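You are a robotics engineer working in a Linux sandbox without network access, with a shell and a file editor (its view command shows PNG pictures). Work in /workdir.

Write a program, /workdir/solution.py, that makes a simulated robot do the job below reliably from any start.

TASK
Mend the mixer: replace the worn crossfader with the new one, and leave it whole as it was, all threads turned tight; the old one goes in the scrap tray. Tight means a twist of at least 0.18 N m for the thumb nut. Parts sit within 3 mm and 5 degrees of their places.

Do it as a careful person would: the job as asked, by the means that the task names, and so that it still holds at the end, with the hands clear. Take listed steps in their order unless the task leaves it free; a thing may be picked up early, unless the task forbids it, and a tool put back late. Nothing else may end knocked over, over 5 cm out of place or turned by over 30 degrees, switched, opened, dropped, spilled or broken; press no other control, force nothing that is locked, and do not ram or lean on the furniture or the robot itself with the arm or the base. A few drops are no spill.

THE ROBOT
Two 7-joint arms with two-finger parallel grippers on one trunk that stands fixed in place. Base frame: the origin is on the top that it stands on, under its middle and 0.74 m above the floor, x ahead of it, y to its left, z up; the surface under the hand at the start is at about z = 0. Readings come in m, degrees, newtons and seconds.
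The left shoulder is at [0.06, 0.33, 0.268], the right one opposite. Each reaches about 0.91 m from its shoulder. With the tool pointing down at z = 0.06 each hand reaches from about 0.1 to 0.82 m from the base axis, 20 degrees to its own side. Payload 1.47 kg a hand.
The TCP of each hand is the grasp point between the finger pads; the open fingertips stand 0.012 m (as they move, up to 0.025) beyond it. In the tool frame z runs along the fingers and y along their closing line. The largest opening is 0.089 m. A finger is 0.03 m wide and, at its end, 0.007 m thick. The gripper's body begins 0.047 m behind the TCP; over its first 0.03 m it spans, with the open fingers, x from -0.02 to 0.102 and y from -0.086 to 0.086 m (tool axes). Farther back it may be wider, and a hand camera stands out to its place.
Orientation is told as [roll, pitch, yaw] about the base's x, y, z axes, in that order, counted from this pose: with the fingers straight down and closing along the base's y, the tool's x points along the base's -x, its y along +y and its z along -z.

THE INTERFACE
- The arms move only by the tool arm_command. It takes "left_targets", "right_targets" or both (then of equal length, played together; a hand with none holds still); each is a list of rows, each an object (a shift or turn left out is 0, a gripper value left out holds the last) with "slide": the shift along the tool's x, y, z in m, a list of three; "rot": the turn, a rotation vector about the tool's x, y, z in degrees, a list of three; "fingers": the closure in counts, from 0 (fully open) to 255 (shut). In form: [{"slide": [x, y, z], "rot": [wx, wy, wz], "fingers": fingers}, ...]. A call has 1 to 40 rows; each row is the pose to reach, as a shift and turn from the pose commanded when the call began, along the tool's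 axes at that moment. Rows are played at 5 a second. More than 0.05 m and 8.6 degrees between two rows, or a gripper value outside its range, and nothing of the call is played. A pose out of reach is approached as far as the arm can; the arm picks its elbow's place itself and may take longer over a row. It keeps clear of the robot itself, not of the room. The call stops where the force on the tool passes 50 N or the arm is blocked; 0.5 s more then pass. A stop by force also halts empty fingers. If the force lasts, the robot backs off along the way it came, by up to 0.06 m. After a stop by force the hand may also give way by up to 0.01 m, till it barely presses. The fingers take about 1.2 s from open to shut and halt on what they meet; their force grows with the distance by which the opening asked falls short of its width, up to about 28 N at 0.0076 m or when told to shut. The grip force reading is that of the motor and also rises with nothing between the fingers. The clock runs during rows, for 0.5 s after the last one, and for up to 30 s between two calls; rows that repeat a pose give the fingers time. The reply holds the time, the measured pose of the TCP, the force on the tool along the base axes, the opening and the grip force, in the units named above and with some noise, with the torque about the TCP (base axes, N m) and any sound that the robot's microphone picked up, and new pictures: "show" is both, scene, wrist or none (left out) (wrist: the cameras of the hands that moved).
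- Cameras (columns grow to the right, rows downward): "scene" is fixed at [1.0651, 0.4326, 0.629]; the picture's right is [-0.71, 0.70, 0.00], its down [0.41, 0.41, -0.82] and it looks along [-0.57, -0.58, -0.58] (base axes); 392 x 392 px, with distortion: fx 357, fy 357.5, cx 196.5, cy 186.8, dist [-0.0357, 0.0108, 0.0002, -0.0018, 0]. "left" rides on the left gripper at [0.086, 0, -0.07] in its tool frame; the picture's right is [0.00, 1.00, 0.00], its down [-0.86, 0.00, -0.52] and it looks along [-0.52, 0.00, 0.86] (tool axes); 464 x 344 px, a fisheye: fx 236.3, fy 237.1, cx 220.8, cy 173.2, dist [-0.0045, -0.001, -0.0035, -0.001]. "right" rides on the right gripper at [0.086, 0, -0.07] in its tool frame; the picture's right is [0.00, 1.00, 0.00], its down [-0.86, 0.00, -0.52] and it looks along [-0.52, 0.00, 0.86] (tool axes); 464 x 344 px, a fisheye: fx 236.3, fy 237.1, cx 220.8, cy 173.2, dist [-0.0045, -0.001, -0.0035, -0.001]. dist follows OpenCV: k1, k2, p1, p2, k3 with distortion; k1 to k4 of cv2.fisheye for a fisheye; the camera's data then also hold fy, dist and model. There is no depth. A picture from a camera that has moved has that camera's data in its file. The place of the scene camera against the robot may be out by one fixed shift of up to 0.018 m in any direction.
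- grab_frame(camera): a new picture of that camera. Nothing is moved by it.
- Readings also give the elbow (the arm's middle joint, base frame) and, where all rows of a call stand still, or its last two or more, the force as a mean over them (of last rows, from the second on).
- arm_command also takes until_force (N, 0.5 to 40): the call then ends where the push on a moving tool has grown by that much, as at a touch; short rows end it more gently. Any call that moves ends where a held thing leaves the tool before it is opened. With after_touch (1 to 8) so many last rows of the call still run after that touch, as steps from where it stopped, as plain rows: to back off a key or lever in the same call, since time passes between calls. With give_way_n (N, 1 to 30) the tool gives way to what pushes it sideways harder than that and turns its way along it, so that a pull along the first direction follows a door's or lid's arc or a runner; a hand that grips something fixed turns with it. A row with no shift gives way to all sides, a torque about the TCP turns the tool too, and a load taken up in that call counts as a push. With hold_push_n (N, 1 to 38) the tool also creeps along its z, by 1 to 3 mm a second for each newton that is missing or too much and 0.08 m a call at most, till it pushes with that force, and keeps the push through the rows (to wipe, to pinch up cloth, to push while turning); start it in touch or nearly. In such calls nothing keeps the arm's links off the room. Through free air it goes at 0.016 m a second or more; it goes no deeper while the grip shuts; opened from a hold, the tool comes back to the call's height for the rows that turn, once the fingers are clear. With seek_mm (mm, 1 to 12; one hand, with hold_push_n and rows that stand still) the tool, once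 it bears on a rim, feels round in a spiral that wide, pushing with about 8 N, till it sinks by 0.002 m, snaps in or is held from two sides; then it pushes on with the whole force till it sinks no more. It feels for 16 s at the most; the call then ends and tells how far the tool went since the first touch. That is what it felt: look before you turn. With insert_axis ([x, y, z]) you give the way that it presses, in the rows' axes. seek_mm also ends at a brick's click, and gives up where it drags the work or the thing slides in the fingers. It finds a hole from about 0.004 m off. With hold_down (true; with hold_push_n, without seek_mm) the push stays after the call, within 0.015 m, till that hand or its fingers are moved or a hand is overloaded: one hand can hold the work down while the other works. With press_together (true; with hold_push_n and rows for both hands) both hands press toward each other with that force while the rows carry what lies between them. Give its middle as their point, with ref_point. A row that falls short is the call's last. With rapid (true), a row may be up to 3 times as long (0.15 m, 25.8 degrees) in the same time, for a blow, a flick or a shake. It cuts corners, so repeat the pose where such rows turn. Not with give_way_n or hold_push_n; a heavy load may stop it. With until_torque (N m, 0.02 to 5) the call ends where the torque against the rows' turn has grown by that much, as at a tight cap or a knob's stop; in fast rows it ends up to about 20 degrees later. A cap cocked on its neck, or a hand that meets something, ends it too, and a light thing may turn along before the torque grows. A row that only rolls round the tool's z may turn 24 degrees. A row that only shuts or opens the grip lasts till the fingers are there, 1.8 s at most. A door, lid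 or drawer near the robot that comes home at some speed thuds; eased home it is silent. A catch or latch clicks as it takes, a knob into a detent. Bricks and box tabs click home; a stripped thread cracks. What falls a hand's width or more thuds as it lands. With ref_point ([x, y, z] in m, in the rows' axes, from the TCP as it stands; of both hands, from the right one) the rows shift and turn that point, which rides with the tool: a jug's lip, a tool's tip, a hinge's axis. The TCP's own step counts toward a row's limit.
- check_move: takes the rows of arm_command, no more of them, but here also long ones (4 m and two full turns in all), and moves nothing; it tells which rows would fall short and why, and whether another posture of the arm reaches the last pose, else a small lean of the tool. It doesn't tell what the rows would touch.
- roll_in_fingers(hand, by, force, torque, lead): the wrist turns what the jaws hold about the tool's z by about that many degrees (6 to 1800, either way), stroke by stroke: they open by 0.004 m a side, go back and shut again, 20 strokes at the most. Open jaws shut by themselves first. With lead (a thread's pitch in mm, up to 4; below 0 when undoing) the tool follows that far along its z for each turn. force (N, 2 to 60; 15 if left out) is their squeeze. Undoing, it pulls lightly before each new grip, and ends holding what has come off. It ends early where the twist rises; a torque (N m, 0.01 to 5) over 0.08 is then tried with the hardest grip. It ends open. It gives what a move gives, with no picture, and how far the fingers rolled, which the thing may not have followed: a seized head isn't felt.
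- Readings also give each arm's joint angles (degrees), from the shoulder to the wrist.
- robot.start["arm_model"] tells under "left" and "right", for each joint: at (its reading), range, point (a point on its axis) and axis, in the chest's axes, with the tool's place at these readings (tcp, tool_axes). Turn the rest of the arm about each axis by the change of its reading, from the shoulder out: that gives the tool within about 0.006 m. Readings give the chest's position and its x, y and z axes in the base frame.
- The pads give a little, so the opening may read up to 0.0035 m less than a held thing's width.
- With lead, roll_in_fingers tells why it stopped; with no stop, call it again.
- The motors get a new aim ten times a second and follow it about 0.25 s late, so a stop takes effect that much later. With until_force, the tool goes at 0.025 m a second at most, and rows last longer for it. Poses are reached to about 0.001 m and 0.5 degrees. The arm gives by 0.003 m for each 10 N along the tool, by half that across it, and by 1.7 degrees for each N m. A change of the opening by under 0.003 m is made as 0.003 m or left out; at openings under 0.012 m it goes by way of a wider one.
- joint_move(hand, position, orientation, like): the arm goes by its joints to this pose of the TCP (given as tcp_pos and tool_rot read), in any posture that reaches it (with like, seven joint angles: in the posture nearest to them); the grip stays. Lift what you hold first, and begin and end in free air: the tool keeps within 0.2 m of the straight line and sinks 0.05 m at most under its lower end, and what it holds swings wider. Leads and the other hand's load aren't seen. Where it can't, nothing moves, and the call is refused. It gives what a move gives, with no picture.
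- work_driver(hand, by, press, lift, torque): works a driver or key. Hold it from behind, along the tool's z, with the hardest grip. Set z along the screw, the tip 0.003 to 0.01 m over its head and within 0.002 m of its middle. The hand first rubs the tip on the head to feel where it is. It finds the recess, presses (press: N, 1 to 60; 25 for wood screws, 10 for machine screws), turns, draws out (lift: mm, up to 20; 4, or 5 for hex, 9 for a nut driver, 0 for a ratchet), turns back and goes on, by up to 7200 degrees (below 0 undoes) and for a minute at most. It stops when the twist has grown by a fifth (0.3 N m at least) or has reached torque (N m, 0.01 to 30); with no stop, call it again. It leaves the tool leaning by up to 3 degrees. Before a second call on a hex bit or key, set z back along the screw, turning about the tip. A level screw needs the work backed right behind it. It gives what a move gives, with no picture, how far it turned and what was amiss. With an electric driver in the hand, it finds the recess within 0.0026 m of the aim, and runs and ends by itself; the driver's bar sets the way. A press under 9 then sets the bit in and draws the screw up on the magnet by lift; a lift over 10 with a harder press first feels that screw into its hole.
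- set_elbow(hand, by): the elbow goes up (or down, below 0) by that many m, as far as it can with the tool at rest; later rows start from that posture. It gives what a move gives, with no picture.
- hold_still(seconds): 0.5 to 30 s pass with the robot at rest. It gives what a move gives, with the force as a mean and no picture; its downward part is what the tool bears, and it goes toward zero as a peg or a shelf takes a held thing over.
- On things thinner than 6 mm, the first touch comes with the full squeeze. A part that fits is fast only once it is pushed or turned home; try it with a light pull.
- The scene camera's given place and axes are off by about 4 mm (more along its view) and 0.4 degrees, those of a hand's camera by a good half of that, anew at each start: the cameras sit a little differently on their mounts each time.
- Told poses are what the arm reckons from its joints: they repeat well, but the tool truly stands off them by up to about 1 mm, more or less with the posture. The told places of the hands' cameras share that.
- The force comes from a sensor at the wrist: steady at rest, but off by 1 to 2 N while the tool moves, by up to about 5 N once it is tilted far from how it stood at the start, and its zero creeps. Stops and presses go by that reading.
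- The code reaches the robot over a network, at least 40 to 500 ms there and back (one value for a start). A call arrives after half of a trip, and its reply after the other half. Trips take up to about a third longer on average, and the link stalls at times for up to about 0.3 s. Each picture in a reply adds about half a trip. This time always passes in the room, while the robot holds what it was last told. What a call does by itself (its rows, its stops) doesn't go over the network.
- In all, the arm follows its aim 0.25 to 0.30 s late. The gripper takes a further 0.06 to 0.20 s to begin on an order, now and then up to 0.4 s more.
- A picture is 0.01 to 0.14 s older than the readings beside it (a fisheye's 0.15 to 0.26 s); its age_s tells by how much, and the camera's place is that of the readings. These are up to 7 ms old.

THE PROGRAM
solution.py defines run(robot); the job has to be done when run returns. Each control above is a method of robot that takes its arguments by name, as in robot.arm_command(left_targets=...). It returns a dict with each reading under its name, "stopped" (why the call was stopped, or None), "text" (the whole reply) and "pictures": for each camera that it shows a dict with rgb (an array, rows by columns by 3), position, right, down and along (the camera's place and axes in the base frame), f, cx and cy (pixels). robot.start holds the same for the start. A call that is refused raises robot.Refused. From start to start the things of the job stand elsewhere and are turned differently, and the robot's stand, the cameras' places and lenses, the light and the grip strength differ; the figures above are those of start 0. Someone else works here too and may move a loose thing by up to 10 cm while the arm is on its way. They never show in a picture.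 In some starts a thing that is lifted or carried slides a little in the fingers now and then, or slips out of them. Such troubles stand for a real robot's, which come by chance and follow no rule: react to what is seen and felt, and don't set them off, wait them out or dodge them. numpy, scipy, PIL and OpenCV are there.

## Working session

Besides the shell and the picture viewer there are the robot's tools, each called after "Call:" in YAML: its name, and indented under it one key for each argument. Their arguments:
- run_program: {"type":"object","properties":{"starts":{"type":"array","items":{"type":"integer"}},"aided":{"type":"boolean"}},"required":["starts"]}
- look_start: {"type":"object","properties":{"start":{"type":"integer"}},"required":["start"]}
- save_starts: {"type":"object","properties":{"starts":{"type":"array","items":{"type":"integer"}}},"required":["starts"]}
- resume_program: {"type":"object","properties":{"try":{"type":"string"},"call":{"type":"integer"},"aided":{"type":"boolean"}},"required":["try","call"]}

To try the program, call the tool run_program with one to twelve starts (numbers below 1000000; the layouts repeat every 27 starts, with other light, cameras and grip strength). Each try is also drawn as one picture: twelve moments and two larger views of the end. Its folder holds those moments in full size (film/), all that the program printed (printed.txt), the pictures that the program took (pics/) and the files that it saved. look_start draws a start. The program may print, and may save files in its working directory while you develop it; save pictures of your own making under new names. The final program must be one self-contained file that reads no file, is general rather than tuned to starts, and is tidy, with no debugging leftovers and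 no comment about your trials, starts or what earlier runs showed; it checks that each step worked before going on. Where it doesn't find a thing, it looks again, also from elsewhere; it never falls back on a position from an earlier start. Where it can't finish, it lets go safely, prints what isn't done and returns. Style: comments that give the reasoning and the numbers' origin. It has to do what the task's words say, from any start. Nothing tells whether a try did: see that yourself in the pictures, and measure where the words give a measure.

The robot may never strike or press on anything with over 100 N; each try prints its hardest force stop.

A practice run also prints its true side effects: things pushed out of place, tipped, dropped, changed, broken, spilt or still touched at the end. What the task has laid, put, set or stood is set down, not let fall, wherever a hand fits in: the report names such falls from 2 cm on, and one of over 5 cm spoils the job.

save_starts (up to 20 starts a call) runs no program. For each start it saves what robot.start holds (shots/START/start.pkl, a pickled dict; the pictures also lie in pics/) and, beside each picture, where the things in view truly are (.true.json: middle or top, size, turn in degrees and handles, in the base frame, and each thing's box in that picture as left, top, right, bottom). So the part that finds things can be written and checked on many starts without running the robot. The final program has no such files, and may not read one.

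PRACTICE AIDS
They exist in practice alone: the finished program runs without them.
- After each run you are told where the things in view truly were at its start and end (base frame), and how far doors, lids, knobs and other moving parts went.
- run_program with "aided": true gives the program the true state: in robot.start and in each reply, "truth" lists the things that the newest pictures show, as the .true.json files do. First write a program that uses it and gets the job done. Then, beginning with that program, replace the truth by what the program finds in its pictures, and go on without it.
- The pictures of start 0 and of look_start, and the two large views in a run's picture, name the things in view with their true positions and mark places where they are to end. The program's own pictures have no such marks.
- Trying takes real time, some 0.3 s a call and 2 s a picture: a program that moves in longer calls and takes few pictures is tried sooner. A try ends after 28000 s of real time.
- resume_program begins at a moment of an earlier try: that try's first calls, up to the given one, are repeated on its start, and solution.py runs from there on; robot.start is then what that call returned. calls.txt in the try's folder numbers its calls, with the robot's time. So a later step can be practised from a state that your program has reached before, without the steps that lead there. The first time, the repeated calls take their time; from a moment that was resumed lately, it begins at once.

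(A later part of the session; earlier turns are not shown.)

```bash
cd /workdir; wc -l dev/src/* dev/*.py; cat dev/build.sh; nproc; free -g; ls runs
```

```text
   164 dev/src/a_geometry.py
    82 dev/src/b_robot_model.py
   224 dev/src/c_vision.py
   208 dev/src/d_things.py
   125 dev/src/e_arm.py
   330 dev/src/f_scene.py
   505 dev/src/g_job.py
    28 dev/e1.py
    24 dev/e2.py
    39 dev/e3.py
    34 dev/e4.py
    36 dev/e5.py
     9 dev/e6.py
    49 dev/e7.py
    34 dev/fit0.py
    67 dev/harness.py
    15 dev/kin0.py
    20 dev/layouts.py
    67 dev/lib0.py
    26 dev/lib1.py
    79 dev/mock.py
    24 dev/off.py
  1638 dev/sol.py
    40 dev/vis0.py
    10 dev/x1.py
  3877 total
#!/bin/bash
# build.sh [harness files...] : concatenates the modules into solution.py (and dev/sol.py for offline use)
cd /workdir; cat dev/src/[a-z]_*.py > dev/sol.py; cat dev/sol.py "$@" > solution.py
2
               total        used        free      shared  buff/cache   available
Mem:               3           0           3           0           0           3
Swap:              0           0           0
004_start0
005_start0
006_start0
007_start0
008_start0
009_start0
010_start0
011_start1
011_start11
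011_start17
011_start19
011_start23
011_start25
011_start3
011_start9
```

```bash
cd /workdir; cat dev/src/a_geometry.py dev/src/b_robot_model.py
```

```text
"""Replace the worn crossfader of the scratch mixer.

The order is the leaflet's: caps, thumb nuts and plate come off, the worn fader goes
into the scrap tray, the new one goes in, then plate, nuts and caps go back on.

Every thing is looked at just before it is handled, and every grasp and path is checked
against a model of the scene made of boxes. Fits are found by touch. A step that goes
wrong raises Trouble and is begun again from what the cameras then show.

Lengths are mm, angles degrees, forces N, torques N m. A pose is a 4 x 4 matrix.
"""
from functools import cached_property, lru_cache
from itertools import product

import cv2
import numpy as np
from scipy.spatial.transform import Rotation


class Trouble(Exception):
    """A step did not go as meant; it may be tried again."""


class GiveUp(Exception):
    """The job cannot be finished."""


# ------------------------------------------------------------------------ geometry

X, Y, Z = np.eye(3)
norm = np.linalg.norm


def unit(v):
    return v / max(norm(v), 1e-9)


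def pose(place=(0, 0, 0), axes=np.eye(3)):
    T = np.eye(4)
    T[:3, :3], T[:3, 3] = axes, place
    return T


def turn(axis, degrees=1.0):
    return pose(axes=cv2.Rodrigues(np.radians(degrees * np.asarray(axis, float)))[0])


def at(x, y, z=0, yaw=0):
    return pose((x, y, z)) @ turn(Z, yaw)


def inv(T):
    return pose(-T[:3, :3].T @ T[:3, 3], T[:3, :3].T)


def apply(T, points):
    return np.asarray(points) @ T[:3, :3].T + T[:3, 3]


def rotvec(T):
    return Rotation.from_matrix(T[:3, :3]).as_rotvec(degrees=True)


def yaw_of(T):
    return np.degrees(np.arctan2(T[1, 0], T[0, 0]))


def angle(u, v):
    return np.degrees(np.arccos(np.clip(unit(u) @ unit(v), -1, 1)))


def apart(A, B):
    return norm(A[:3, 3] - B[:3, 3])


def raised(T, by):
    return pose(Z * by) @ T


def backed(T, by):
    """A tool pose drawn back along its fingers."""
    return T @ pose(Z * -by)


def ramp(values, zero, one):
    return np.clip((values - zero) / (one - zero), 0, 1)


class Shape:
    """Boxes, each wrapped in a pad, and balls that cover their surfaces."""

    def __init__(self, frames=(), halves=(), pads=(), balls=()):
        self.frames = np.reshape(frames, (-1, 4, 4))  # these map the world into each box
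        self.halves = np.reshape(halves, (-1, 3))
        self.pads = np.asarray(pads, float)
        self.balls = np.reshape(balls, (-1, 4))  # x, y, z, radius

    def __add__(self, other):
        return Shape(*(np.concatenate([getattr(self, name), getattr(other, name)])
                       for name in ('frames', 'halves', 'pads', 'balls')))

    def moved(self, T):
        balls = self.balls.copy()
        balls[:, :3] = apply(T, balls[:, :3])
        return Shape(self.frames @ inv(T), self.halves, self.pads, balls)

    def local(self, points):
        return self.frames[:, :3, :3] @ points.T + self.frames[:, :3, 3:]

    def depth(self, points):
        """Each point's distance from the shape, below 0 inside it."""
        q = np.abs(self.local(points)) - self.halves[..., None]
        d = np.sqrt((np.maximum(q, 0) ** 2).sum(1)) + np.minimum(q.max(1), 0)
        return (d - self.pads[:, None]).min(0, initial=1e3)

    def gap(self, other):
        return (other.depth(self.balls[:, :3]) - self.balls[:, 3]).min(initial=1e3)

    def bottom(self):
        return (self.balls[:, 2] - self.balls[:, 3]).min()

    def top(self):
        return (self.balls[:, 2] + self.balls[:, 3]).max()

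    def hides(self, eye, points, grow=0):
        """Which points lie behind the shape as seen from the eye (a point on it does not)."""
        hidden = np.zeros(len(points), bool)
        end = 1 - 2 / norm(points - eye, axis=1)
        for frame, half in zip(self.frames, self.halves + self.pads[:, None] + grow):
            start = apply(frame, eye)
            if np.any(np.abs(start) > half):
                way = apply(frame, points) - start + 1e-9
                a, b = (-half - start) / way, (half - start) / way
                hidden |= (np.maximum(np.minimum(a, b).max(1), 0)
                           < np.minimum(np.maximum(a, b).min(1), end))
        return hidden


def box(xs, ys, zs, pad=0, spacing=16):
    low, high = np.sort([xs, ys, zs], axis=1).T
    ticks = [np.linspace(a, b, int(np.ceil((b - a) / spacing)) + 1) for a, b in zip(low, high)]
    points = np.array(list(product(*ticks)))
    points = points[((points == low) | (points == high)).any(1)]
    return Shape(pose(-(low + high) / 2), (high - low) / 2, [pad],
                 np.c_[points, np.full(len(points), pad)])


def block(centre, size, **options):
    return box(*[(c - s / 2, c + s / 2) for c, s in zip(centre, size)], **options)


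def rod(a, b, radius):
    a, b = np.asarray(a, float), np.asarray(b, float)
    z = unit(b - a)
    x = np.eye(3)[np.argmin(np.abs(z))]
    x = unit(x - z * (x @ z))
    y = z[[1, 2, 0]] * x[[2, 0, 1]] - z[[2, 0, 1]] * x[[1, 2, 0]]
    points = np.linspace(a, b, int(2 * norm(b - a) / radius) + 2)
    return Shape(inv(pose((a + b) / 2, np.c_[x, y, z])), (0, 0, norm(b - a) / 2), [radius],
                 np.c_[points, np.full(len(points), radius)])


def union(shapes):
    return sum(shapes, Shape())


# ------------------------------------------------------------------ the robot's body

SHOULDER = {'left': np.array([60, 330, 268.0]), 'right': np.array([60, -330, 268.0])}
DOWN = np.diag([-1.0, 1, -1, 1])  # the tool's axes at roll, pitch, yaw = 0
CAMERA = np.array([86, 0, -70.0])  # the hand camera in the tool frame
OPEN = 88.7
# Link lengths, from robot.start["arm_model"].
UPPER_ARM, FOREARM, WRIST_OFFSET, WRIST_TO_TCP = 297.7, 351.2, 76, 247
REACH = 632  # shoulder to wrist; 649 is the straight arm, which follows poorly
SPIN = 140  # the last joint turns further, but then the arm swings its elbow out


def tip_length(opening):
    """How far the fingertips stand beyond the TCP: they swing forward as they close."""
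    return np.interp(opening, [0, 12, 23, 33, 47, 68, OPEN],
                     [24.8, 25.6, 25.8, 25.2, 23.8, 19.9, 12.8])


@lru_cache(None)
def gripper_shape(opening):
    """The hand in its tool frame. All but the fingers' ends carry a pad for safety."""
    tip, y = tip_length(opening), opening / 2
    knuckle = max(58, y + 38)
    parts = [box((-20, 20), (-knuckle, knuckle), (-50, -85), pad=4, spacing=22),
             box((-12, 12), (-22, 22), (-80, -140), pad=30, spacing=30),
             box((70, 102), (-17, 17), (-52, -88), pad=5, spacing=20),
             box((30, 80), (-12, 12), (-85, -125), pad=8, spacing=25),
             rod(Z * -150, Z * -WRIST_TO_TCP, 50)]
    for side in (-1, 1):
        parts += [box((-15, 15), (side * y, side * (y + 7)), (tip, tip - 20), spacing=7.5),
                  box((-15, 15), (side * y, side * (y + 14)), (tip - 20, tip - 40), spacing=10),
                  box((-15, 15), (side * (y + 4), side * (y + 28)), (tip - 42, -50), pad=3)]
    return union(parts)


class Posture:
    """The elbow-up posture that the arm takes for a tool pose."""

    def __init__(self, side, T):
        self.T, self.shoulder, z = T, SHOULDER[side], T[:3, 2]
        self.flange = T[:3, 3] - WRIST_TO_TCP * z
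        back = self.shoulder - self.flange
        for _ in range(4):  # the wrist's offset points back along the forearm
            offset = unit(back - z * (back @ z))
            self.wrist = self.flange + WRIST_OFFSET * offset
            self.stretch = norm(self.wrist - self.shoulder)
            line = (self.wrist - self.shoulder) / self.stretch
            up = unit(Z - line * line[2])
            along = (UPPER_ARM ** 2 + self.stretch ** 2 - FOREARM ** 2) / (2 * self.stretch)
            self.elbow = (self.shoulder + along * line
                          + np.sqrt(max(UPPER_ARM ** 2 - along ** 2, 0)) * up)
            forearm = unit(self.elbow - self.wrist)
            # The forearm's axis passes the elbow 77.5 mm to the outside.
            back = 0.975 * forearm + 0.221 * unit(up - forearm * (up @ forearm))
        self.spin = np.degrees(np.arctan2(-back @ T[:3, 1], -back @ T[:3, 0]))
        self.bend = angle(-back, z)  # near 0 the wrist is singular

    def possible(self, slack=0):
        return (220 < self.stretch < REACH + slack and abs(self.spin) < SPIN + 2 * slack
                and 22 - slack < self.bend < 150)

    def effort(self):
        """A cost that favours an upright tool, a bent arm and a centred last joint."""
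        return (angle(self.T[:3, 2], -Z) + max(self.stretch - 600, 0) / 5
                + (self.spin / 50) ** 2)

    def shape(self, opening, elbow=None):
        elbow = self.elbow if elbow is None else elbow
        return (gripper_shape(round(opening)).moved(self.T) + rod(self.flange, self.wrist, 50)
                + rod(self.wrist, elbow, 52) + rod(elbow, (elbow + self.shoulder) / 2, 56))


def tool_axes(yaw, tilt=0):
    """Fingers down, then tilted about their closing line; a tilt above 0 lifts the camera."""
    return turn(Z, yaw) @ turn(Y, tilt) @ DOWN


# The arms' columns, and the pole with its clamp that stands between them.
STAND = union([rod(s * (1, 1, 0), s, 65) for s in SHOULDER.values()]
              + [rod((0, 0, 0), (-130, 0, 700), 30), box((-90, 60), (-35, 35), (0, 70), pad=5)])
```

```bash
cd /workdir; cat dev/src/c_vision.py
```

```text
# -------------------------------------------------------------------------- pictures

def table_tint(rgb):
    """The table's colour as log ratios red / green and blue / green: the white balance."""
    f = cv2.GaussianBlur(rgb.astype(np.float32), (0, 0), 1.5) + 4
    tints = np.log(f[..., ::2] / f[..., 1:2])[f[..., 1] > 50]
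    tint = np.array([-0.2, -0.17])  # the usual grey green
    for radius in (0.2, 0.12, 0.08):
        near = tints[norm(tints - tint, axis=1) < radius]
        if len(near) > 500:
            tint = np.median(near, axis=0)
    return tint


class View:
    """One picture, where it was taken from, and what of the robot stood in its way."""

    def __init__(self, picture, mount, tint, screen):
        u, _, v = np.linalg.svd(np.transpose([picture[k] for k in ('right', 'down', 'along')]))
        self.T = pose(np.multiply(picture['position'], 1000), u @ v) @ mount
        self.rgb, self.tint, self.screen = picture['rgb'], tint, screen
        self.focal = np.array([picture['f'], picture['fy']])
        self.centre = np.array([picture['cx'], picture['cy']])
        self.dist, self.fisheye = picture['dist'], picture['model'] == 'fisheye'
        self.glaring = (self.rgb[..., 1] > 245).mean() > 0.3  # too bright to tell colours

    def project(self, points):
        x, y, z = apply(inv(self.T), points).T
        k = self.dist
        if self.fisheye:
            r = np.hypot(x, y) + 1e-9
            t = np.arctan2(r, z)
            scale = t * np.polyval([k[3], k[2], k[1], k[0], 1], t * t) / r
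        else:
            z = np.maximum(z, 1)
            scale = np.polyval([k[4], k[1], k[0], 1], np.minimum((x * x + y * y) / z ** 2, 2)) / z
        return np.c_[x, y] * scale[:, None] * self.focal + self.centre

    def sees(self, points, things=Shape()):
        uv, eye = self.project(points), self.T[:3, 3]
        seen = ((uv > 3) & (uv < np.subtract(self.rgb.shape[1::-1], 4))).all(1)
        if self.fisheye:  # the lens leaves the picture's corners black
            seen &= norm((uv - self.centre) / self.focal, axis=1) < 1.03
        inside = points[seen]
        seen[seen] = ~(self.screen.hides(eye, inside, grow=2) | things.hides(eye, inside))
        return seen

    def sample(self, channel, uv):
        uv = uv.astype(np.float32)
        return cv2.remap(self.channels[channel], uv[..., 0], uv[..., 1], cv2.INTER_LINEAR,
                         borderMode=cv2.BORDER_REPLICATE)

    def read(self, channel, points):
        return self.sample(channel, self.project(points)[None])[0]

    @cached_property
    def channels(self):
        """How much each pixel looks like each material, from 0 to 1, and its brightness.

        Colours are log ratios against the table's, so that light and shade drop out.
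        In (warm, cool): grey is (0.23, 0.16), paper (0.27, 0.05), wood (0.5, -0.2),
        brass (0.5, -0.8), red (1.3, 0.1) and blue (-0.5, 0.8).
        """
        f = cv2.GaussianBlur(self.rgb.astype(np.float32), (0, 0), 0.7) + 4
        warm, cool = np.moveaxis(np.log(f[..., ::2] / f[..., 1:2]) - self.tint, 2, 0)
        warm, cool, grey = warm.astype(np.float32), cool.astype(np.float32), f.mean(2)
        table = ramp(np.hypot(warm, cool), 0.2, 0.11)
        lit = grey[(table > 0.5) & (grey > 40)]
        level = float(np.median(lit)) if len(lit) > 500 else 110.0
        shade = np.log(grey / level + 0.1) - 0.1
        table *= ramp(shade, -1.5, -1.1)
        plain = ramp(np.hypot(warm - 0.23, cool - 0.13), 0.22, 0.12)
        coloured = ramp(shade, -1.9, -1.5)  # in the black, colour is only noise
        shade_around, table_around = (cv2.morphologyEx(c, cv2.MORPH_CLOSE, np.ones((55, 55)))
                                      for c in (shade, table))
        return {
            'shade': shade,
            'table': table,
            'plain': plain,
            'light': ramp(shade, -0.6, 0.6),
            'paper': ramp(np.hypot(warm - 0.27, cool - 0.04), 0.2, 0.1) * ramp(shade, -0.7, -0.3),
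            'red': ramp(warm + cool, 0.45, 0.95) * ramp(warm, 0.4, 0.7) * coloured,
            'brass': ramp(-cool, 0.05, 0.5) * ramp(warm, 0.05, 0.25) * coloured,
            'brown': ramp(warm - cool, 0.25, 0.55) * ramp(warm, 1.05, 0.85) * coloured,
            'blue': ramp(cool - warm, 0.15, 0.6) * coloured,
            'black': np.maximum(ramp(shade_around - shade, 0.35, 0.95), plain * table_around),
        }


def plan_view(views, channels, xs, ys, z, things):
    """Maps of the plane at height z: +1 for each view that shows the material, -1 if not."""
    points = np.stack(np.broadcast_arrays(xs[:, None], ys[None], z), -1).reshape(-1, 3)
    maps = {channel: np.zeros((len(xs), len(ys)), np.float32) for channel in channels}
    for view in [view for view in views if not view.glaring] or views:
        seen = view.sees(points, things).reshape(len(xs), len(ys))
        uv = view.project(points).reshape(len(xs), len(ys), 2)
        for channel in channels:
            maps[channel] += seen * (2 * view.sample(channel, uv) - 1)
    return maps


def sweep(views, pattern, centre, radius, step, yaws, floor=0, things=Shape(), count=4):
    """The places on a level where a pattern fits the views best, as (score, pose).

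    A pattern is a list of (material, height, points, weight): a weight above 0 wants
    that material at those points, one below 0 wants anything else.
    """
    n = int(radius / step)
    rim = int(max(norm(points, axis=1).max() for _, _, points, _ in pattern) / step) + 1
    xs, ys = (c + step * np.arange(-n - rim, n + rim + 1) for c in centre[:2])
    maps = {z: plan_view(views, {c for c, h, _, _ in pattern if h == z}, xs, ys, floor + z, things)
            for z in {z for _, z, _, _ in pattern}}
    scores = np.zeros((len(yaws), 2 * n + 1, 2 * n + 1), np.float32)
    for score, yaw in zip(scores, yaws):
        for channel, z, points, weight in pattern:
            votes = maps[z][channel] * (weight / len(points))
            for i, j in np.rint(points @ turn(Z, -yaw)[:2, :2] / step).astype(int) + rim:
                score += votes[i:i + 2 * n + 1, j:j + 2 * n + 1]
    best, found = scores.max(0) / sum(abs(weight) for *_, weight in pattern), []
    for _ in range(count):
        i, j = np.unravel_index(best.argmax(), best.shape)
        found.append((best[i, j], at(xs[rim + i], ys[rim + j], floor, yaws[scores[:, i, j].argmax()])))
        best[max(i - rim // 2, 0):i + rim // 2 + 1, max(j - rim // 2, 0):j + rim // 2 + 1] = -9
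    return found


def patch(xs, ys, step):
    """Points that fill a rectangle."""
    return np.array(list(product(*(np.linspace(a, b, int((b - a) / step) + 1) for a, b in (xs, ys)))))


def corners(x, y, length, width):
    return [(x + i * length / 2, y + j * width / 2) for i, j in ((-1, -1), (1, -1), (1, 1), (-1, 1))]


def circle(x, y, radius, sides=12, start=0):
    a = np.radians(start + np.arange(sides) * 360 / sides)
    return np.c_[x + radius * np.cos(a), y + radius * np.sin(a)]


def edges(polygon, z=None, step=5, skip=()):
    """Points along a polygon's sides, each with its side's direction (n x 6).

    Counterclockwise from the camera, it is brighter within than without.
    """
    polygon = np.array(polygon, float) if z is None else np.c_[polygon, np.full(len(polygon), z)]
    found = []
    for i, (a, b) in enumerate(zip(polygon, np.roll(polygon, -1, axis=0))):
        n = max(int(norm(b - a) / step), 1)
        if i not in skip:
            found += [np.r_[a + (b - a) * (k + 0.5) / n, unit(b - a)] for k in range(n)]
    return np.array(found)


def border(length, width, step, y=0):
    return edges(corners(0, y, length, width), 0, step)[:, :2]


def find_steps(view, channel, points, ways, radius):
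    """Looks across each projected edge point for the channel's step, within radius pixels."""
    uv = view.project(points)
    along = view.project(points + 0.1 * ways) - uv
    along /= norm(along, axis=1, keepdims=True) + 1e-9
    out = along[:, ::-1] * (-1, 1)
    offsets = np.arange(-radius - 1.5, radius + 1.6, 0.5)
    line = uv[:, None] + offsets[:, None] * out[:, None]
    profile = sum(view.sample(channel, line + k * along[:, None]) for k in (-1, 0, 1)) / 3
    if channel == 'shade':  # a blurred edge lies halfway in brightness, not in its log
        profile = np.exp(profile - profile.max(1, keepdims=True))
    steps, offsets = profile[:, :-4] - profile[:, 4:], offsets[2:-2]
    k = np.argmax(steps[:, 1:-1] * np.exp(-0.5 * (offsets[1:-1] / radius) ** 2), axis=1) + 1
    a, b, c = (steps[np.arange(len(k)), k + i] for i in (-1, 0, 1))
    offset = offsets[k] + 0.25 * np.clip((a - c) / np.minimum(a - 2 * b + c, -1e-6), -1, 1)
    return uv + out * offset[:, None], out, (b >= a) & (b >= c) & (b > 0.13)


LEVEL = (6, 6, 0, 0, 0, 4)  # how far a thing that stands level may be off: mm and degrees
MOUNT = (2.5, 2.5, 3, 0.25, 0.25, 0.25)  # the same for a hand's camera, from the task's text


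def fit(views, outline, T, channel='shade', spread=LEVEL, things=lambda T: Shape(),
        radii=(8, 6, 4, 2.5, 2, 2), mount=False):
    """Moves a model until its edges lie on those in the views.

    outline(view, T) gives the model's edges in its own frame. With mount, the views'
    common camera is corrected too. Returns the pose, the share of the visible edge
    points that match, their number, and the camera's correction.
    """
    def moved(v):
        return pose(v[:3]) @ turn(v[3:])

    def errors(v):
        for view, told in zip(views, cameras):
            view.T = told @ moved(v[6:])
        model = pose(v[:3]) @ T @ pose(axes=(inv(T) @ turn(v[3:6]) @ T)[:3, :3])
        return model, np.concatenate([((view.project(apply(model, own)) - uv) * out).sum(1)
                                      for view, own, uv, out in matches] + [np.zeros(0)])

    cameras, matches, visible = [view.T for view in views], [], 0
    scale = np.r_[spread, np.multiply(MOUNT, mount)]
    free, v = np.flatnonzero(scale), np.zeros(12)
    model, error = errors(v)
    for radius in radii:
        matches, visible, around = [], 0, things(model)
        for view in views:
            own = outline(view, model)
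            own = own[view.sees(apply(model, own[:, :3]), around)]
            if len(own):
                uv, out, good = find_steps(view, channel, apply(model, own[:, :3]),
                                           own[:, 3:] @ model[:3, :3].T, radius)
                matches.append((view, own[good, :3], uv[good], out[good]))
                visible += len(own)
        for _ in range(3):  # Gauss-Newton; wrong matches weigh little, and spread is a prior
            error = errors(v)[1]
            slope = np.transpose([errors(v + 0.01 * scale * np.eye(12)[i])[1] - error
                                  for i in free]) / 0.01
            weighted = slope.T / (1 + (3 * error / radius) ** 2)
            v[free] -= scale[free] * np.linalg.solve(weighted @ slope + np.eye(len(free)),
                                                     weighted @ error + v[free] / scale[free])
        model, error = errors(v)
    matched = int((np.abs(error) < 1).sum())
    return model, matched / max(visible, 1), matched, moved(v[6:])
```

```bash
cd /workdir; cat dev/src/d_things.py dev/src/e_arm.py
```

```text
# ------------------------------------------------------------------------ the things
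# Sizes were measured in calibrated pictures. The mixer's frame has its origin on the table
# under its middle; x runs along the crossfader and y towards the knobs.

KNOBS = [(x, y) for x in (-62, 62) for y in (39.4, 70.3, 101.2)]
STUDS = [(-76, -92), (76, -92)]
CHANNELS = [(-46, -26), (46, -26)]
SOCKET = (0, -90)
BOARD, PANEL, DECK = 46, 74, 75  # heights of the circuit board, the knobs' panel, the plate
PLATE_SEAT = at(0, -62, DECK - 1.5)

MIXER = union(
    [box((-100, 100), (-135, 135), (0, BOARD), spacing=30),
     box((-100, 100), (11, 135), (BOARD, PANEL), spacing=30),
     box((-100, 100), (-135, -131), (BOARD, 72), spacing=30)]
    + [box((x, 0.96 * x), (-135, 11), (BOARD, 72), spacing=30) for x in (-100, 100)]
    + [block((x, y, 82), (13, 13, 16)) for x, y in KNOBS]
    + [block((x, y, 59), (15, 17, 26)) + block((x, y, 77), (5, 5, 11)) for x, y in STUDS]
    + [block((x, y, 57), (15.5, 64, 23)) + block((x, y, 78), (2, 8, 18)) for x, y in CHANNELS]
    + [block((x, SOCKET[1], 53), (6, 26, 14)) for x in (-40, 40)])

PLATE_EDGES = np.vstack(
    [edges(corners(0, 0, 200, 146), 1.5), edges(corners(0, -28, 52, 4)[::-1], 1.5, 4)]
    + [edges(corners(x, y + 62, 4, 52)[::-1], 1.5, 4) for x, y in CHANNELS])
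KNOB_EDGES = np.vstack([edges(circle(x, y, 6, 8), 90) for x, y in KNOBS])
CLOSED_EDGES = np.vstack([KNOB_EDGES, PLATE_EDGES + np.r_[PLATE_SEAT[:3, 3], 0, 0, 0]])
OPEN_EDGES = np.vstack(
    [KNOB_EDGES, edges([(-96, 5), (96, 5), (96, -131), (-96, -131)], 72, skip=[0])]
    + [edges(circle(x, y, 8.8, 6, 30), 72, 4) for x, y in STUDS]
    + [edges(corners(x, y, 15.5, 64), 68.5, 4) for x, y in CHANNELS])

PANEL_PATTERN = [('plain', 75, patch((-90, 90), (20, 125), 22), 1.5),
                 ('light', 75, patch((-90, 90), (20, 125), 22), -1),
                 ('light', 90, np.array(KNOBS), 0.6),
                 ('light', 75, border(224, 294, 30), -1),
                 ('table', 40, border(290, 360, 40), 1.5)]
CLOSED_PATTERN = PANEL_PATTERN + [
    ('plain', 75, patch((-92, 92), (-127, 3), 20), 1.5), ('light', 75, patch((-92, 92), (-127, 3), 20), 2.5),
    ('brass', 85, np.vstack([circle(x, y, 7, 4) for x, y in STUDS]), 1)]
OPEN_PATTERN = PANEL_PATTERN + [
    ('light', 70, np.array(list(product((-46, 46), range(-52, 1, 13)))), 1), ('brass', 70, np.array(STUDS), 0.5),
    ('plain', 46, patch((-60, 60), (-110, -60), 20), -1), ('light', 70, border(194, 264, 25), -1.5)]

TRAY = union([box((-75, 75), (-55, 55), (0, 4), spacing=30)]
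             + [box((x, x), (-55, 55), (0, 28), pad=3, spacing=30) for x in (-73, 73)]
             + [box((-75, 75), (y, y), (0, 28), pad=3, spacing=30) for y in (-53, 53)])
TRAY_FLOOR = 4
TRAY_PATTERN = [('red', 30, border(140, 100, 14), 2), ('red', 30, border(110, 70, 18), 1),
                ('red', 30, border(168, 128, 16), -2)]
BLOCK = box((-50, 50), (-25, 25), (0, 12), pad=2, spacing=30)
BLOCK_PATTERN = [('brown', 14, patch((-44, 44), (-19, 19), 11), 3),
                 ('brown', 14, border(118, 68, 14), -2), ('table', 0, border(140, 90, 20), 1)]
# The leaflet is a sheet of 420 x 297 that leans back by 27 degrees on a prop.
LEAFLET = (box((-210, 210), (0, 4), (0, 297), pad=12, spacing=60).moved(at(0, -96) @ turn(X, -27))
           + box((-210, 210), (0, 96), (0, 170), pad=12, spacing=60))
LEAFLET_PATTERN = [('table', 0, patch((-200, 200), (-112, -112), 25), 1),
                   ('table', 0, patch((-200, 200), (-150, -150), 25), 0.5)]
for height in (10, 70, 130, 190, 250):
    sheet = (height * 0.51 - 96,) * 2
    LEAFLET_PATTERN += [('paper', height, patch((-200, 200), sheet, 25), 0.5),
                        ('table', height, patch((-200, 200), sheet, 40), -0.3),
                        ('paper', height, patch((-228, 228), sheet, 456), -0.3)]


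TABLE = box((-1000, 2000), (-1500, 1500), (-200, 0), spacing=3000)
TILTS = (0, 8, -8, 16, -16, 24, -24, 32, -32)


class Grip:
    """A way to hold a part: the tool's pose in the part's frame, and the width it reads."""

    def __init__(self, tool, width, tilt):
        self.tool, self.width, self.tilt = tool, width, tilt
        self.opening = min(width + 14, OPEN)


class Part:
    """Something to take off or put on. Its frame lies in the middle of its main body.

    half: half that body's size. inset: how far above its bottom the fingers end.
    entry: how far above its seat it first meets what it fits on.
    """
    rests = [np.eye(4)]
    yaws = (0, 180)  # the turns that leave it the same
    distance = 150  # for a close look

    def __init__(self, name, colour, seat):
        self.name, self.colour, self.seat = name, colour, seat
        self.T, self.fitted = None, True
        self.settled = False  # it was set down, or seen closely, at T

    @property
    def upright(self):
        return self.T[2, 2] > 0.9

    def span(self, axis):
        """The width and the middle that the fingers find along one of its axes."""
        return 2 * np.abs(axis) @ self.half, np.zeros(3)

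    def rest_of(self, T):
        return max(self.rests, key=lambda rest: rest[2, :3] @ T[2, :3])

    def lying(self, x, y, floor, yaw, rest):
        return at(x, y, floor - self.shape.moved(rest).bottom(), yaw) @ rest

    def grip(self, rest, yaw, tilt):
        axes = tool_axes(yaw, tilt)
        width, middle = self.span((inv(rest) @ axes)[:3, 1])
        # Tilted, the 30 mm wide finger dips a corner; moved on a little it covers more.
        lean = np.sin(np.radians(tilt))
        low = self.inset - np.abs(rest[2, :3]) @ self.half + 15 * abs(lean)
        tip = apply(rest, middle) + Z * low + 12 * lean * tool_axes(yaw)[:3, 0]
        return Grip(inv(rest) @ backed(pose(tip) @ axes, tip_length(width)), width, tilt)

    def grips(self, T):
        return [self.grip(self.rest_of(T), yaw, tilt) for yaw in (0, 90, 180, 270) for tilt in TILTS]

    def vertices(self):
        return np.array(list(product((-1, 1), repeat=3))) * self.half

    def outline(self, view, T):
        vertices = self.vertices()
        uv = view.project(apply(T, vertices)).astype(np.float32)
        return edges(vertices[cv2.convexHull(uv, clockwise=True, returnPoints=False)[:, 0]], step=2.5)

    def pattern(self):
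        return [(self.colour, 10, circle(0, 0, 5, 6), 2), (self.colour, 10, circle(0, 0, 22), -1)]

    def marks(self, view, T):
        """How well the marks that tell its ends apart agree with a pose."""
        return 0


class Cap(Part):
    half, inset, entry = np.array([11, 7, 8.5]), 2.5, 9
    shape = block((0, 0, 0), 2 * half, spacing=8)
    rests = [turn(X, a) for a in (0, 90, 180, 270)] + [turn(Y, a) for a in (90, 270)]

    def marks(self, view, T):
        """A white line runs along its top."""
        if T[:3, 2] @ unit(view.T[:3, 3] - T[:3, 3]) < 0.25:
            return 0
        line, *sides = (view.read('shade', apply(T, [(x, y, 8.5) for x in range(-7, 8, 2)]))
                        for y in (0, -3.5, 3.5))
        return np.clip(np.median(line - np.maximum(*sides)) - 0.15, -0.15, 0.3)


class Nut(Part):
    half, inset, entry = np.array([12.4, 12.4, 7.5]), 2.5, 8
    shape = block((0, 0, 0), 2 * half, spacing=9)
    rests = [np.eye(4), turn(X, 90)]
    pitch = 0.8

    def grips(self, T):
        if T[2, 2] < 0.9:
            return super().grips(T)
        return [self.grip(np.eye(4), yaw, tilt) for yaw in range(0, 360, 30) for tilt in TILTS if tilt >= 0]

    def span(self, axis):
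        return (15 if abs(axis[2]) > 0.7 else 24.8), np.zeros(3)

    def vertices(self):
        return np.array([(x, y, z) for x, y in circle(0, 0, 12.7, 16) for z in (-7.5, 7.5)])


class Plate(Part):
    half, inset, entry = np.array([100, 73, 1.5]), 10.5, 15
    shape = block((0, 0, 0), 2 * half, spacing=20) + box((-5, 5), (10, 60), (1.5, 25))
    yaws, distance = (0,), 230

    def span(self, axis):
        return 10, np.array([0, 24, 0])  # the handle's end nearest to the plate's middle

    def grips(self, T):
        return [self.grip(np.eye(4), yaw, tilt) for yaw in (90, 270) for tilt in TILTS]

    def outline(self, view, T):
        return PLATE_EDGES

    def pattern(self):
        face = patch((-92, 92), (-65, 65), 22)
        return [('plain', 3, face, 2), ('light', 3, face, 1), ('plain', 3, border(222, 168, 20), -2),
                ('light', 15, patch((0, 0), (15, 55), 10), -0.7)]


class Fader(Part):
    half, inset, entry = np.array([38, 9, 11]), 5, 16
    shape = union([block((0, 0, 0), 2 * half, spacing=10), box((-4, 4), (-1, 1), (11, 29.5))]
                  + [block((x, 0, -14.25), (4, 4, 6.5)) for x in (-22, 22)])
    rests = [turn(X, 90), np.eye(4), turn(X, 270)]
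    distance = 180

    def span(self, axis):
        if abs(axis[2]) > 0.7:  # from between its pins to the lever's tip
            return 40.5, Z * 9.25
        return super().span(axis)

    def pattern(self):
        return [(self.colour, 14, patch((-32, 32), (-5, 5), 8), 2),
                (self.colour, 14, border(98, 50, 12), -1.5)]

    def marks(self, view, T):
        """The grey lever stands on one side, two brass pins on the other."""
        lever = view.read('plain', apply(T, [(x, 0, z) for x in (-2, 0, 2) for z in (19, 22, 25, 28)]))
        pins = view.read('brass', apply(T, [(x, 0, z) for x in (-22, 22) for z in (-14, -16)]))
        return 0.3 * (lever.mean() + pins.mean())


# -------------------------------------------------------------------------- one arm

SHUT = 0
ROW_TURN, ROW_ROLL = 8.3, 23.5  # just under what one row may turn, and roll about the fingers


class Slipped(Trouble):
    """What the hand held is gone."""


def line(A, B, step, twist=None):
    """Poses from A (left out) to B, a row apart. twist picks the way round the tool's z."""
    axis = np.cross(A[:3, 2], B[:3, 2])
    swing = unit(axis) * angle(A[:3, 2], B[:3, 2])
    roll = yaw_of(inv(turn(swing) @ A) @ B)
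    if twist is not None:
        roll += 360 * round((twist - roll) / 360)
    n = int(max(apart(A, B) / step, np.hypot(roll, norm(swing)) / ROW_TURN)) + 1
    return [pose(A[:3, 3] + (B[:3, 3] - A[:3, 3]) * f, (turn(swing, f) @ A @ turn(Z, roll * f))[:3, :3])
            for f in np.arange(1, n + 1) / n]


class Arm:
    """An arm's last readings, the pose it was last told, and what it holds."""

    def __init__(self, robot, side):
        self.robot, self.side = robot, side
        self.read(robot.start)
        self.aim = self.T
        self.held = self.grip = None
        self.mount, self.calibrated, self.pressing = np.eye(4), False, False

    def read(self, reply):
        def reading(name):
            return np.array(reply[f'{self.side}_{name}'], float)

        axes = Rotation.from_euler('xyz', reading('tool_rot'), degrees=True).as_matrix()
        self.T = pose(1000 * reading('tcp_pos'), axes) @ DOWN
        self.force, self.torque = reading('wrist_force'), reading('ft_torque')
        self.width, self.elbow = 1000 * float(reading('gripper_width')), 1000 * reading('elbow')
        self.last_joint = reading('joint angles')[6] * (1 if self.side == 'left' else -1)
        self.heard = str(reply.get('heard') or '')

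    def rows(self, steps):
        """Rows for tool poses; a number among them asks for that opening of the fingers."""
        rows, shift, spin = [], np.zeros(3), np.zeros(3)
        for step in steps:
            row = {}
            if np.ndim(step):
                step = inv(self.aim) @ step
                shift, before, spin = step[:3, 3], spin, rotvec(step)
                if norm(spin - before) > 180:  # carry on past half a turn
                    spin = spin - 360 * unit(spin)
            else:
                row['fingers'] = round(255 * (1 - step / OPEN))
            rows.append({'slide': (shift / 1000).tolist(), 'rot': spin.tolist(), **row})
        return rows

    def play(self, steps, opening=None, **options):
        """Runs the steps and tells whether a stop ended them. opening is set on the way."""
        for first in range(0, len(steps), 40):
            part = steps[first:first + 40]
            rows = self.rows(part)
            if opening is not None:
                rows[0]['fingers'] = round(255 * (1 - opening / OPEN))
            reply = self.robot.arm_command(**{f'{self.side}_targets': rows}, **options)
            self.read(reply)
            self.aim = ([self.aim] + [step for step in part if np.ndim(step)])[-1]
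            # Rows count from the pose last told, which the robot changes when it stops or
            # yields. Where nothing bends the arm, that pose is the one it stands at.
            if reply['stopped'] or (apart(self.aim, self.T) > 3 and norm(self.force) < 4):
                self.aim = self.T
            if self.held:
                self.held.T = self.T @ inv(self.grip.tool)
                if self.width < self.grip.width - 5:
                    raise Slipped(f'the {self.held.name} slipped from the fingers')
            if reply['stopped']:
                return True
        return False

    def move(self, T, step=20, **options):
        return self.play(line(self.aim, T, step), **options)

    def settle(self, T):
        """Moves to T and takes up what the joints' play leaves over."""
        self.move(T)
        if apart(self.T, T) > 0.7:
            self.aim = self.T
            self.move(T)

    def lower(self, T, beyond, force):
        """Feels down to T and a little beyond; gives the touch's height above T, or None."""
        near = raised(T, min(4, self.aim[2, 3] - T[2, 3]))
        path = line(self.aim, near, 5) + line(near, raised(T, -beyond), 2)
        return self.T[2, 3] - T[2, 3] if self.play(path, until_force=force) else None

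    def press(self, force, **options):
        """Presses straight down by force control, however the tool is tilted."""
        self.play([self.aim] * 5, hold_push_n=force, insert_axis=(-self.aim[2, :3]).tolist(), **options)
        if norm(self.force) < 4:
            self.aim = self.T

    def tug(self):
        """Pulls lightly and tells whether the held part stays: 3 mm of give are about 6 N."""
        before = self.force[2]
        self.play([raised(self.aim, 3)] * 2)
        return before - self.force[2] > 3

    def let_go(self, back=30):
        opening = self.grip.opening if self.grip else min(self.width + 14, OPEN)
        self.held = self.grip = None
        self.play([opening])
        self.move(backed(self.aim, back), 12)

    def lift_elbow(self):
        """The arm keeps its elbow where it was last swung; the planning takes it to be up."""
        by = Posture(self.side, self.T).elbow[2] - self.elbow[2]
        if by > 12:
            self.read(self.robot.set_elbow(hand=self.side, by=by / 1000))

    def shape(self):
        body = Posture(self.side, self.T).shape(self.width, self.elbow)
        return body + self.held.shape.moved(self.held.T) if self.held else body
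```

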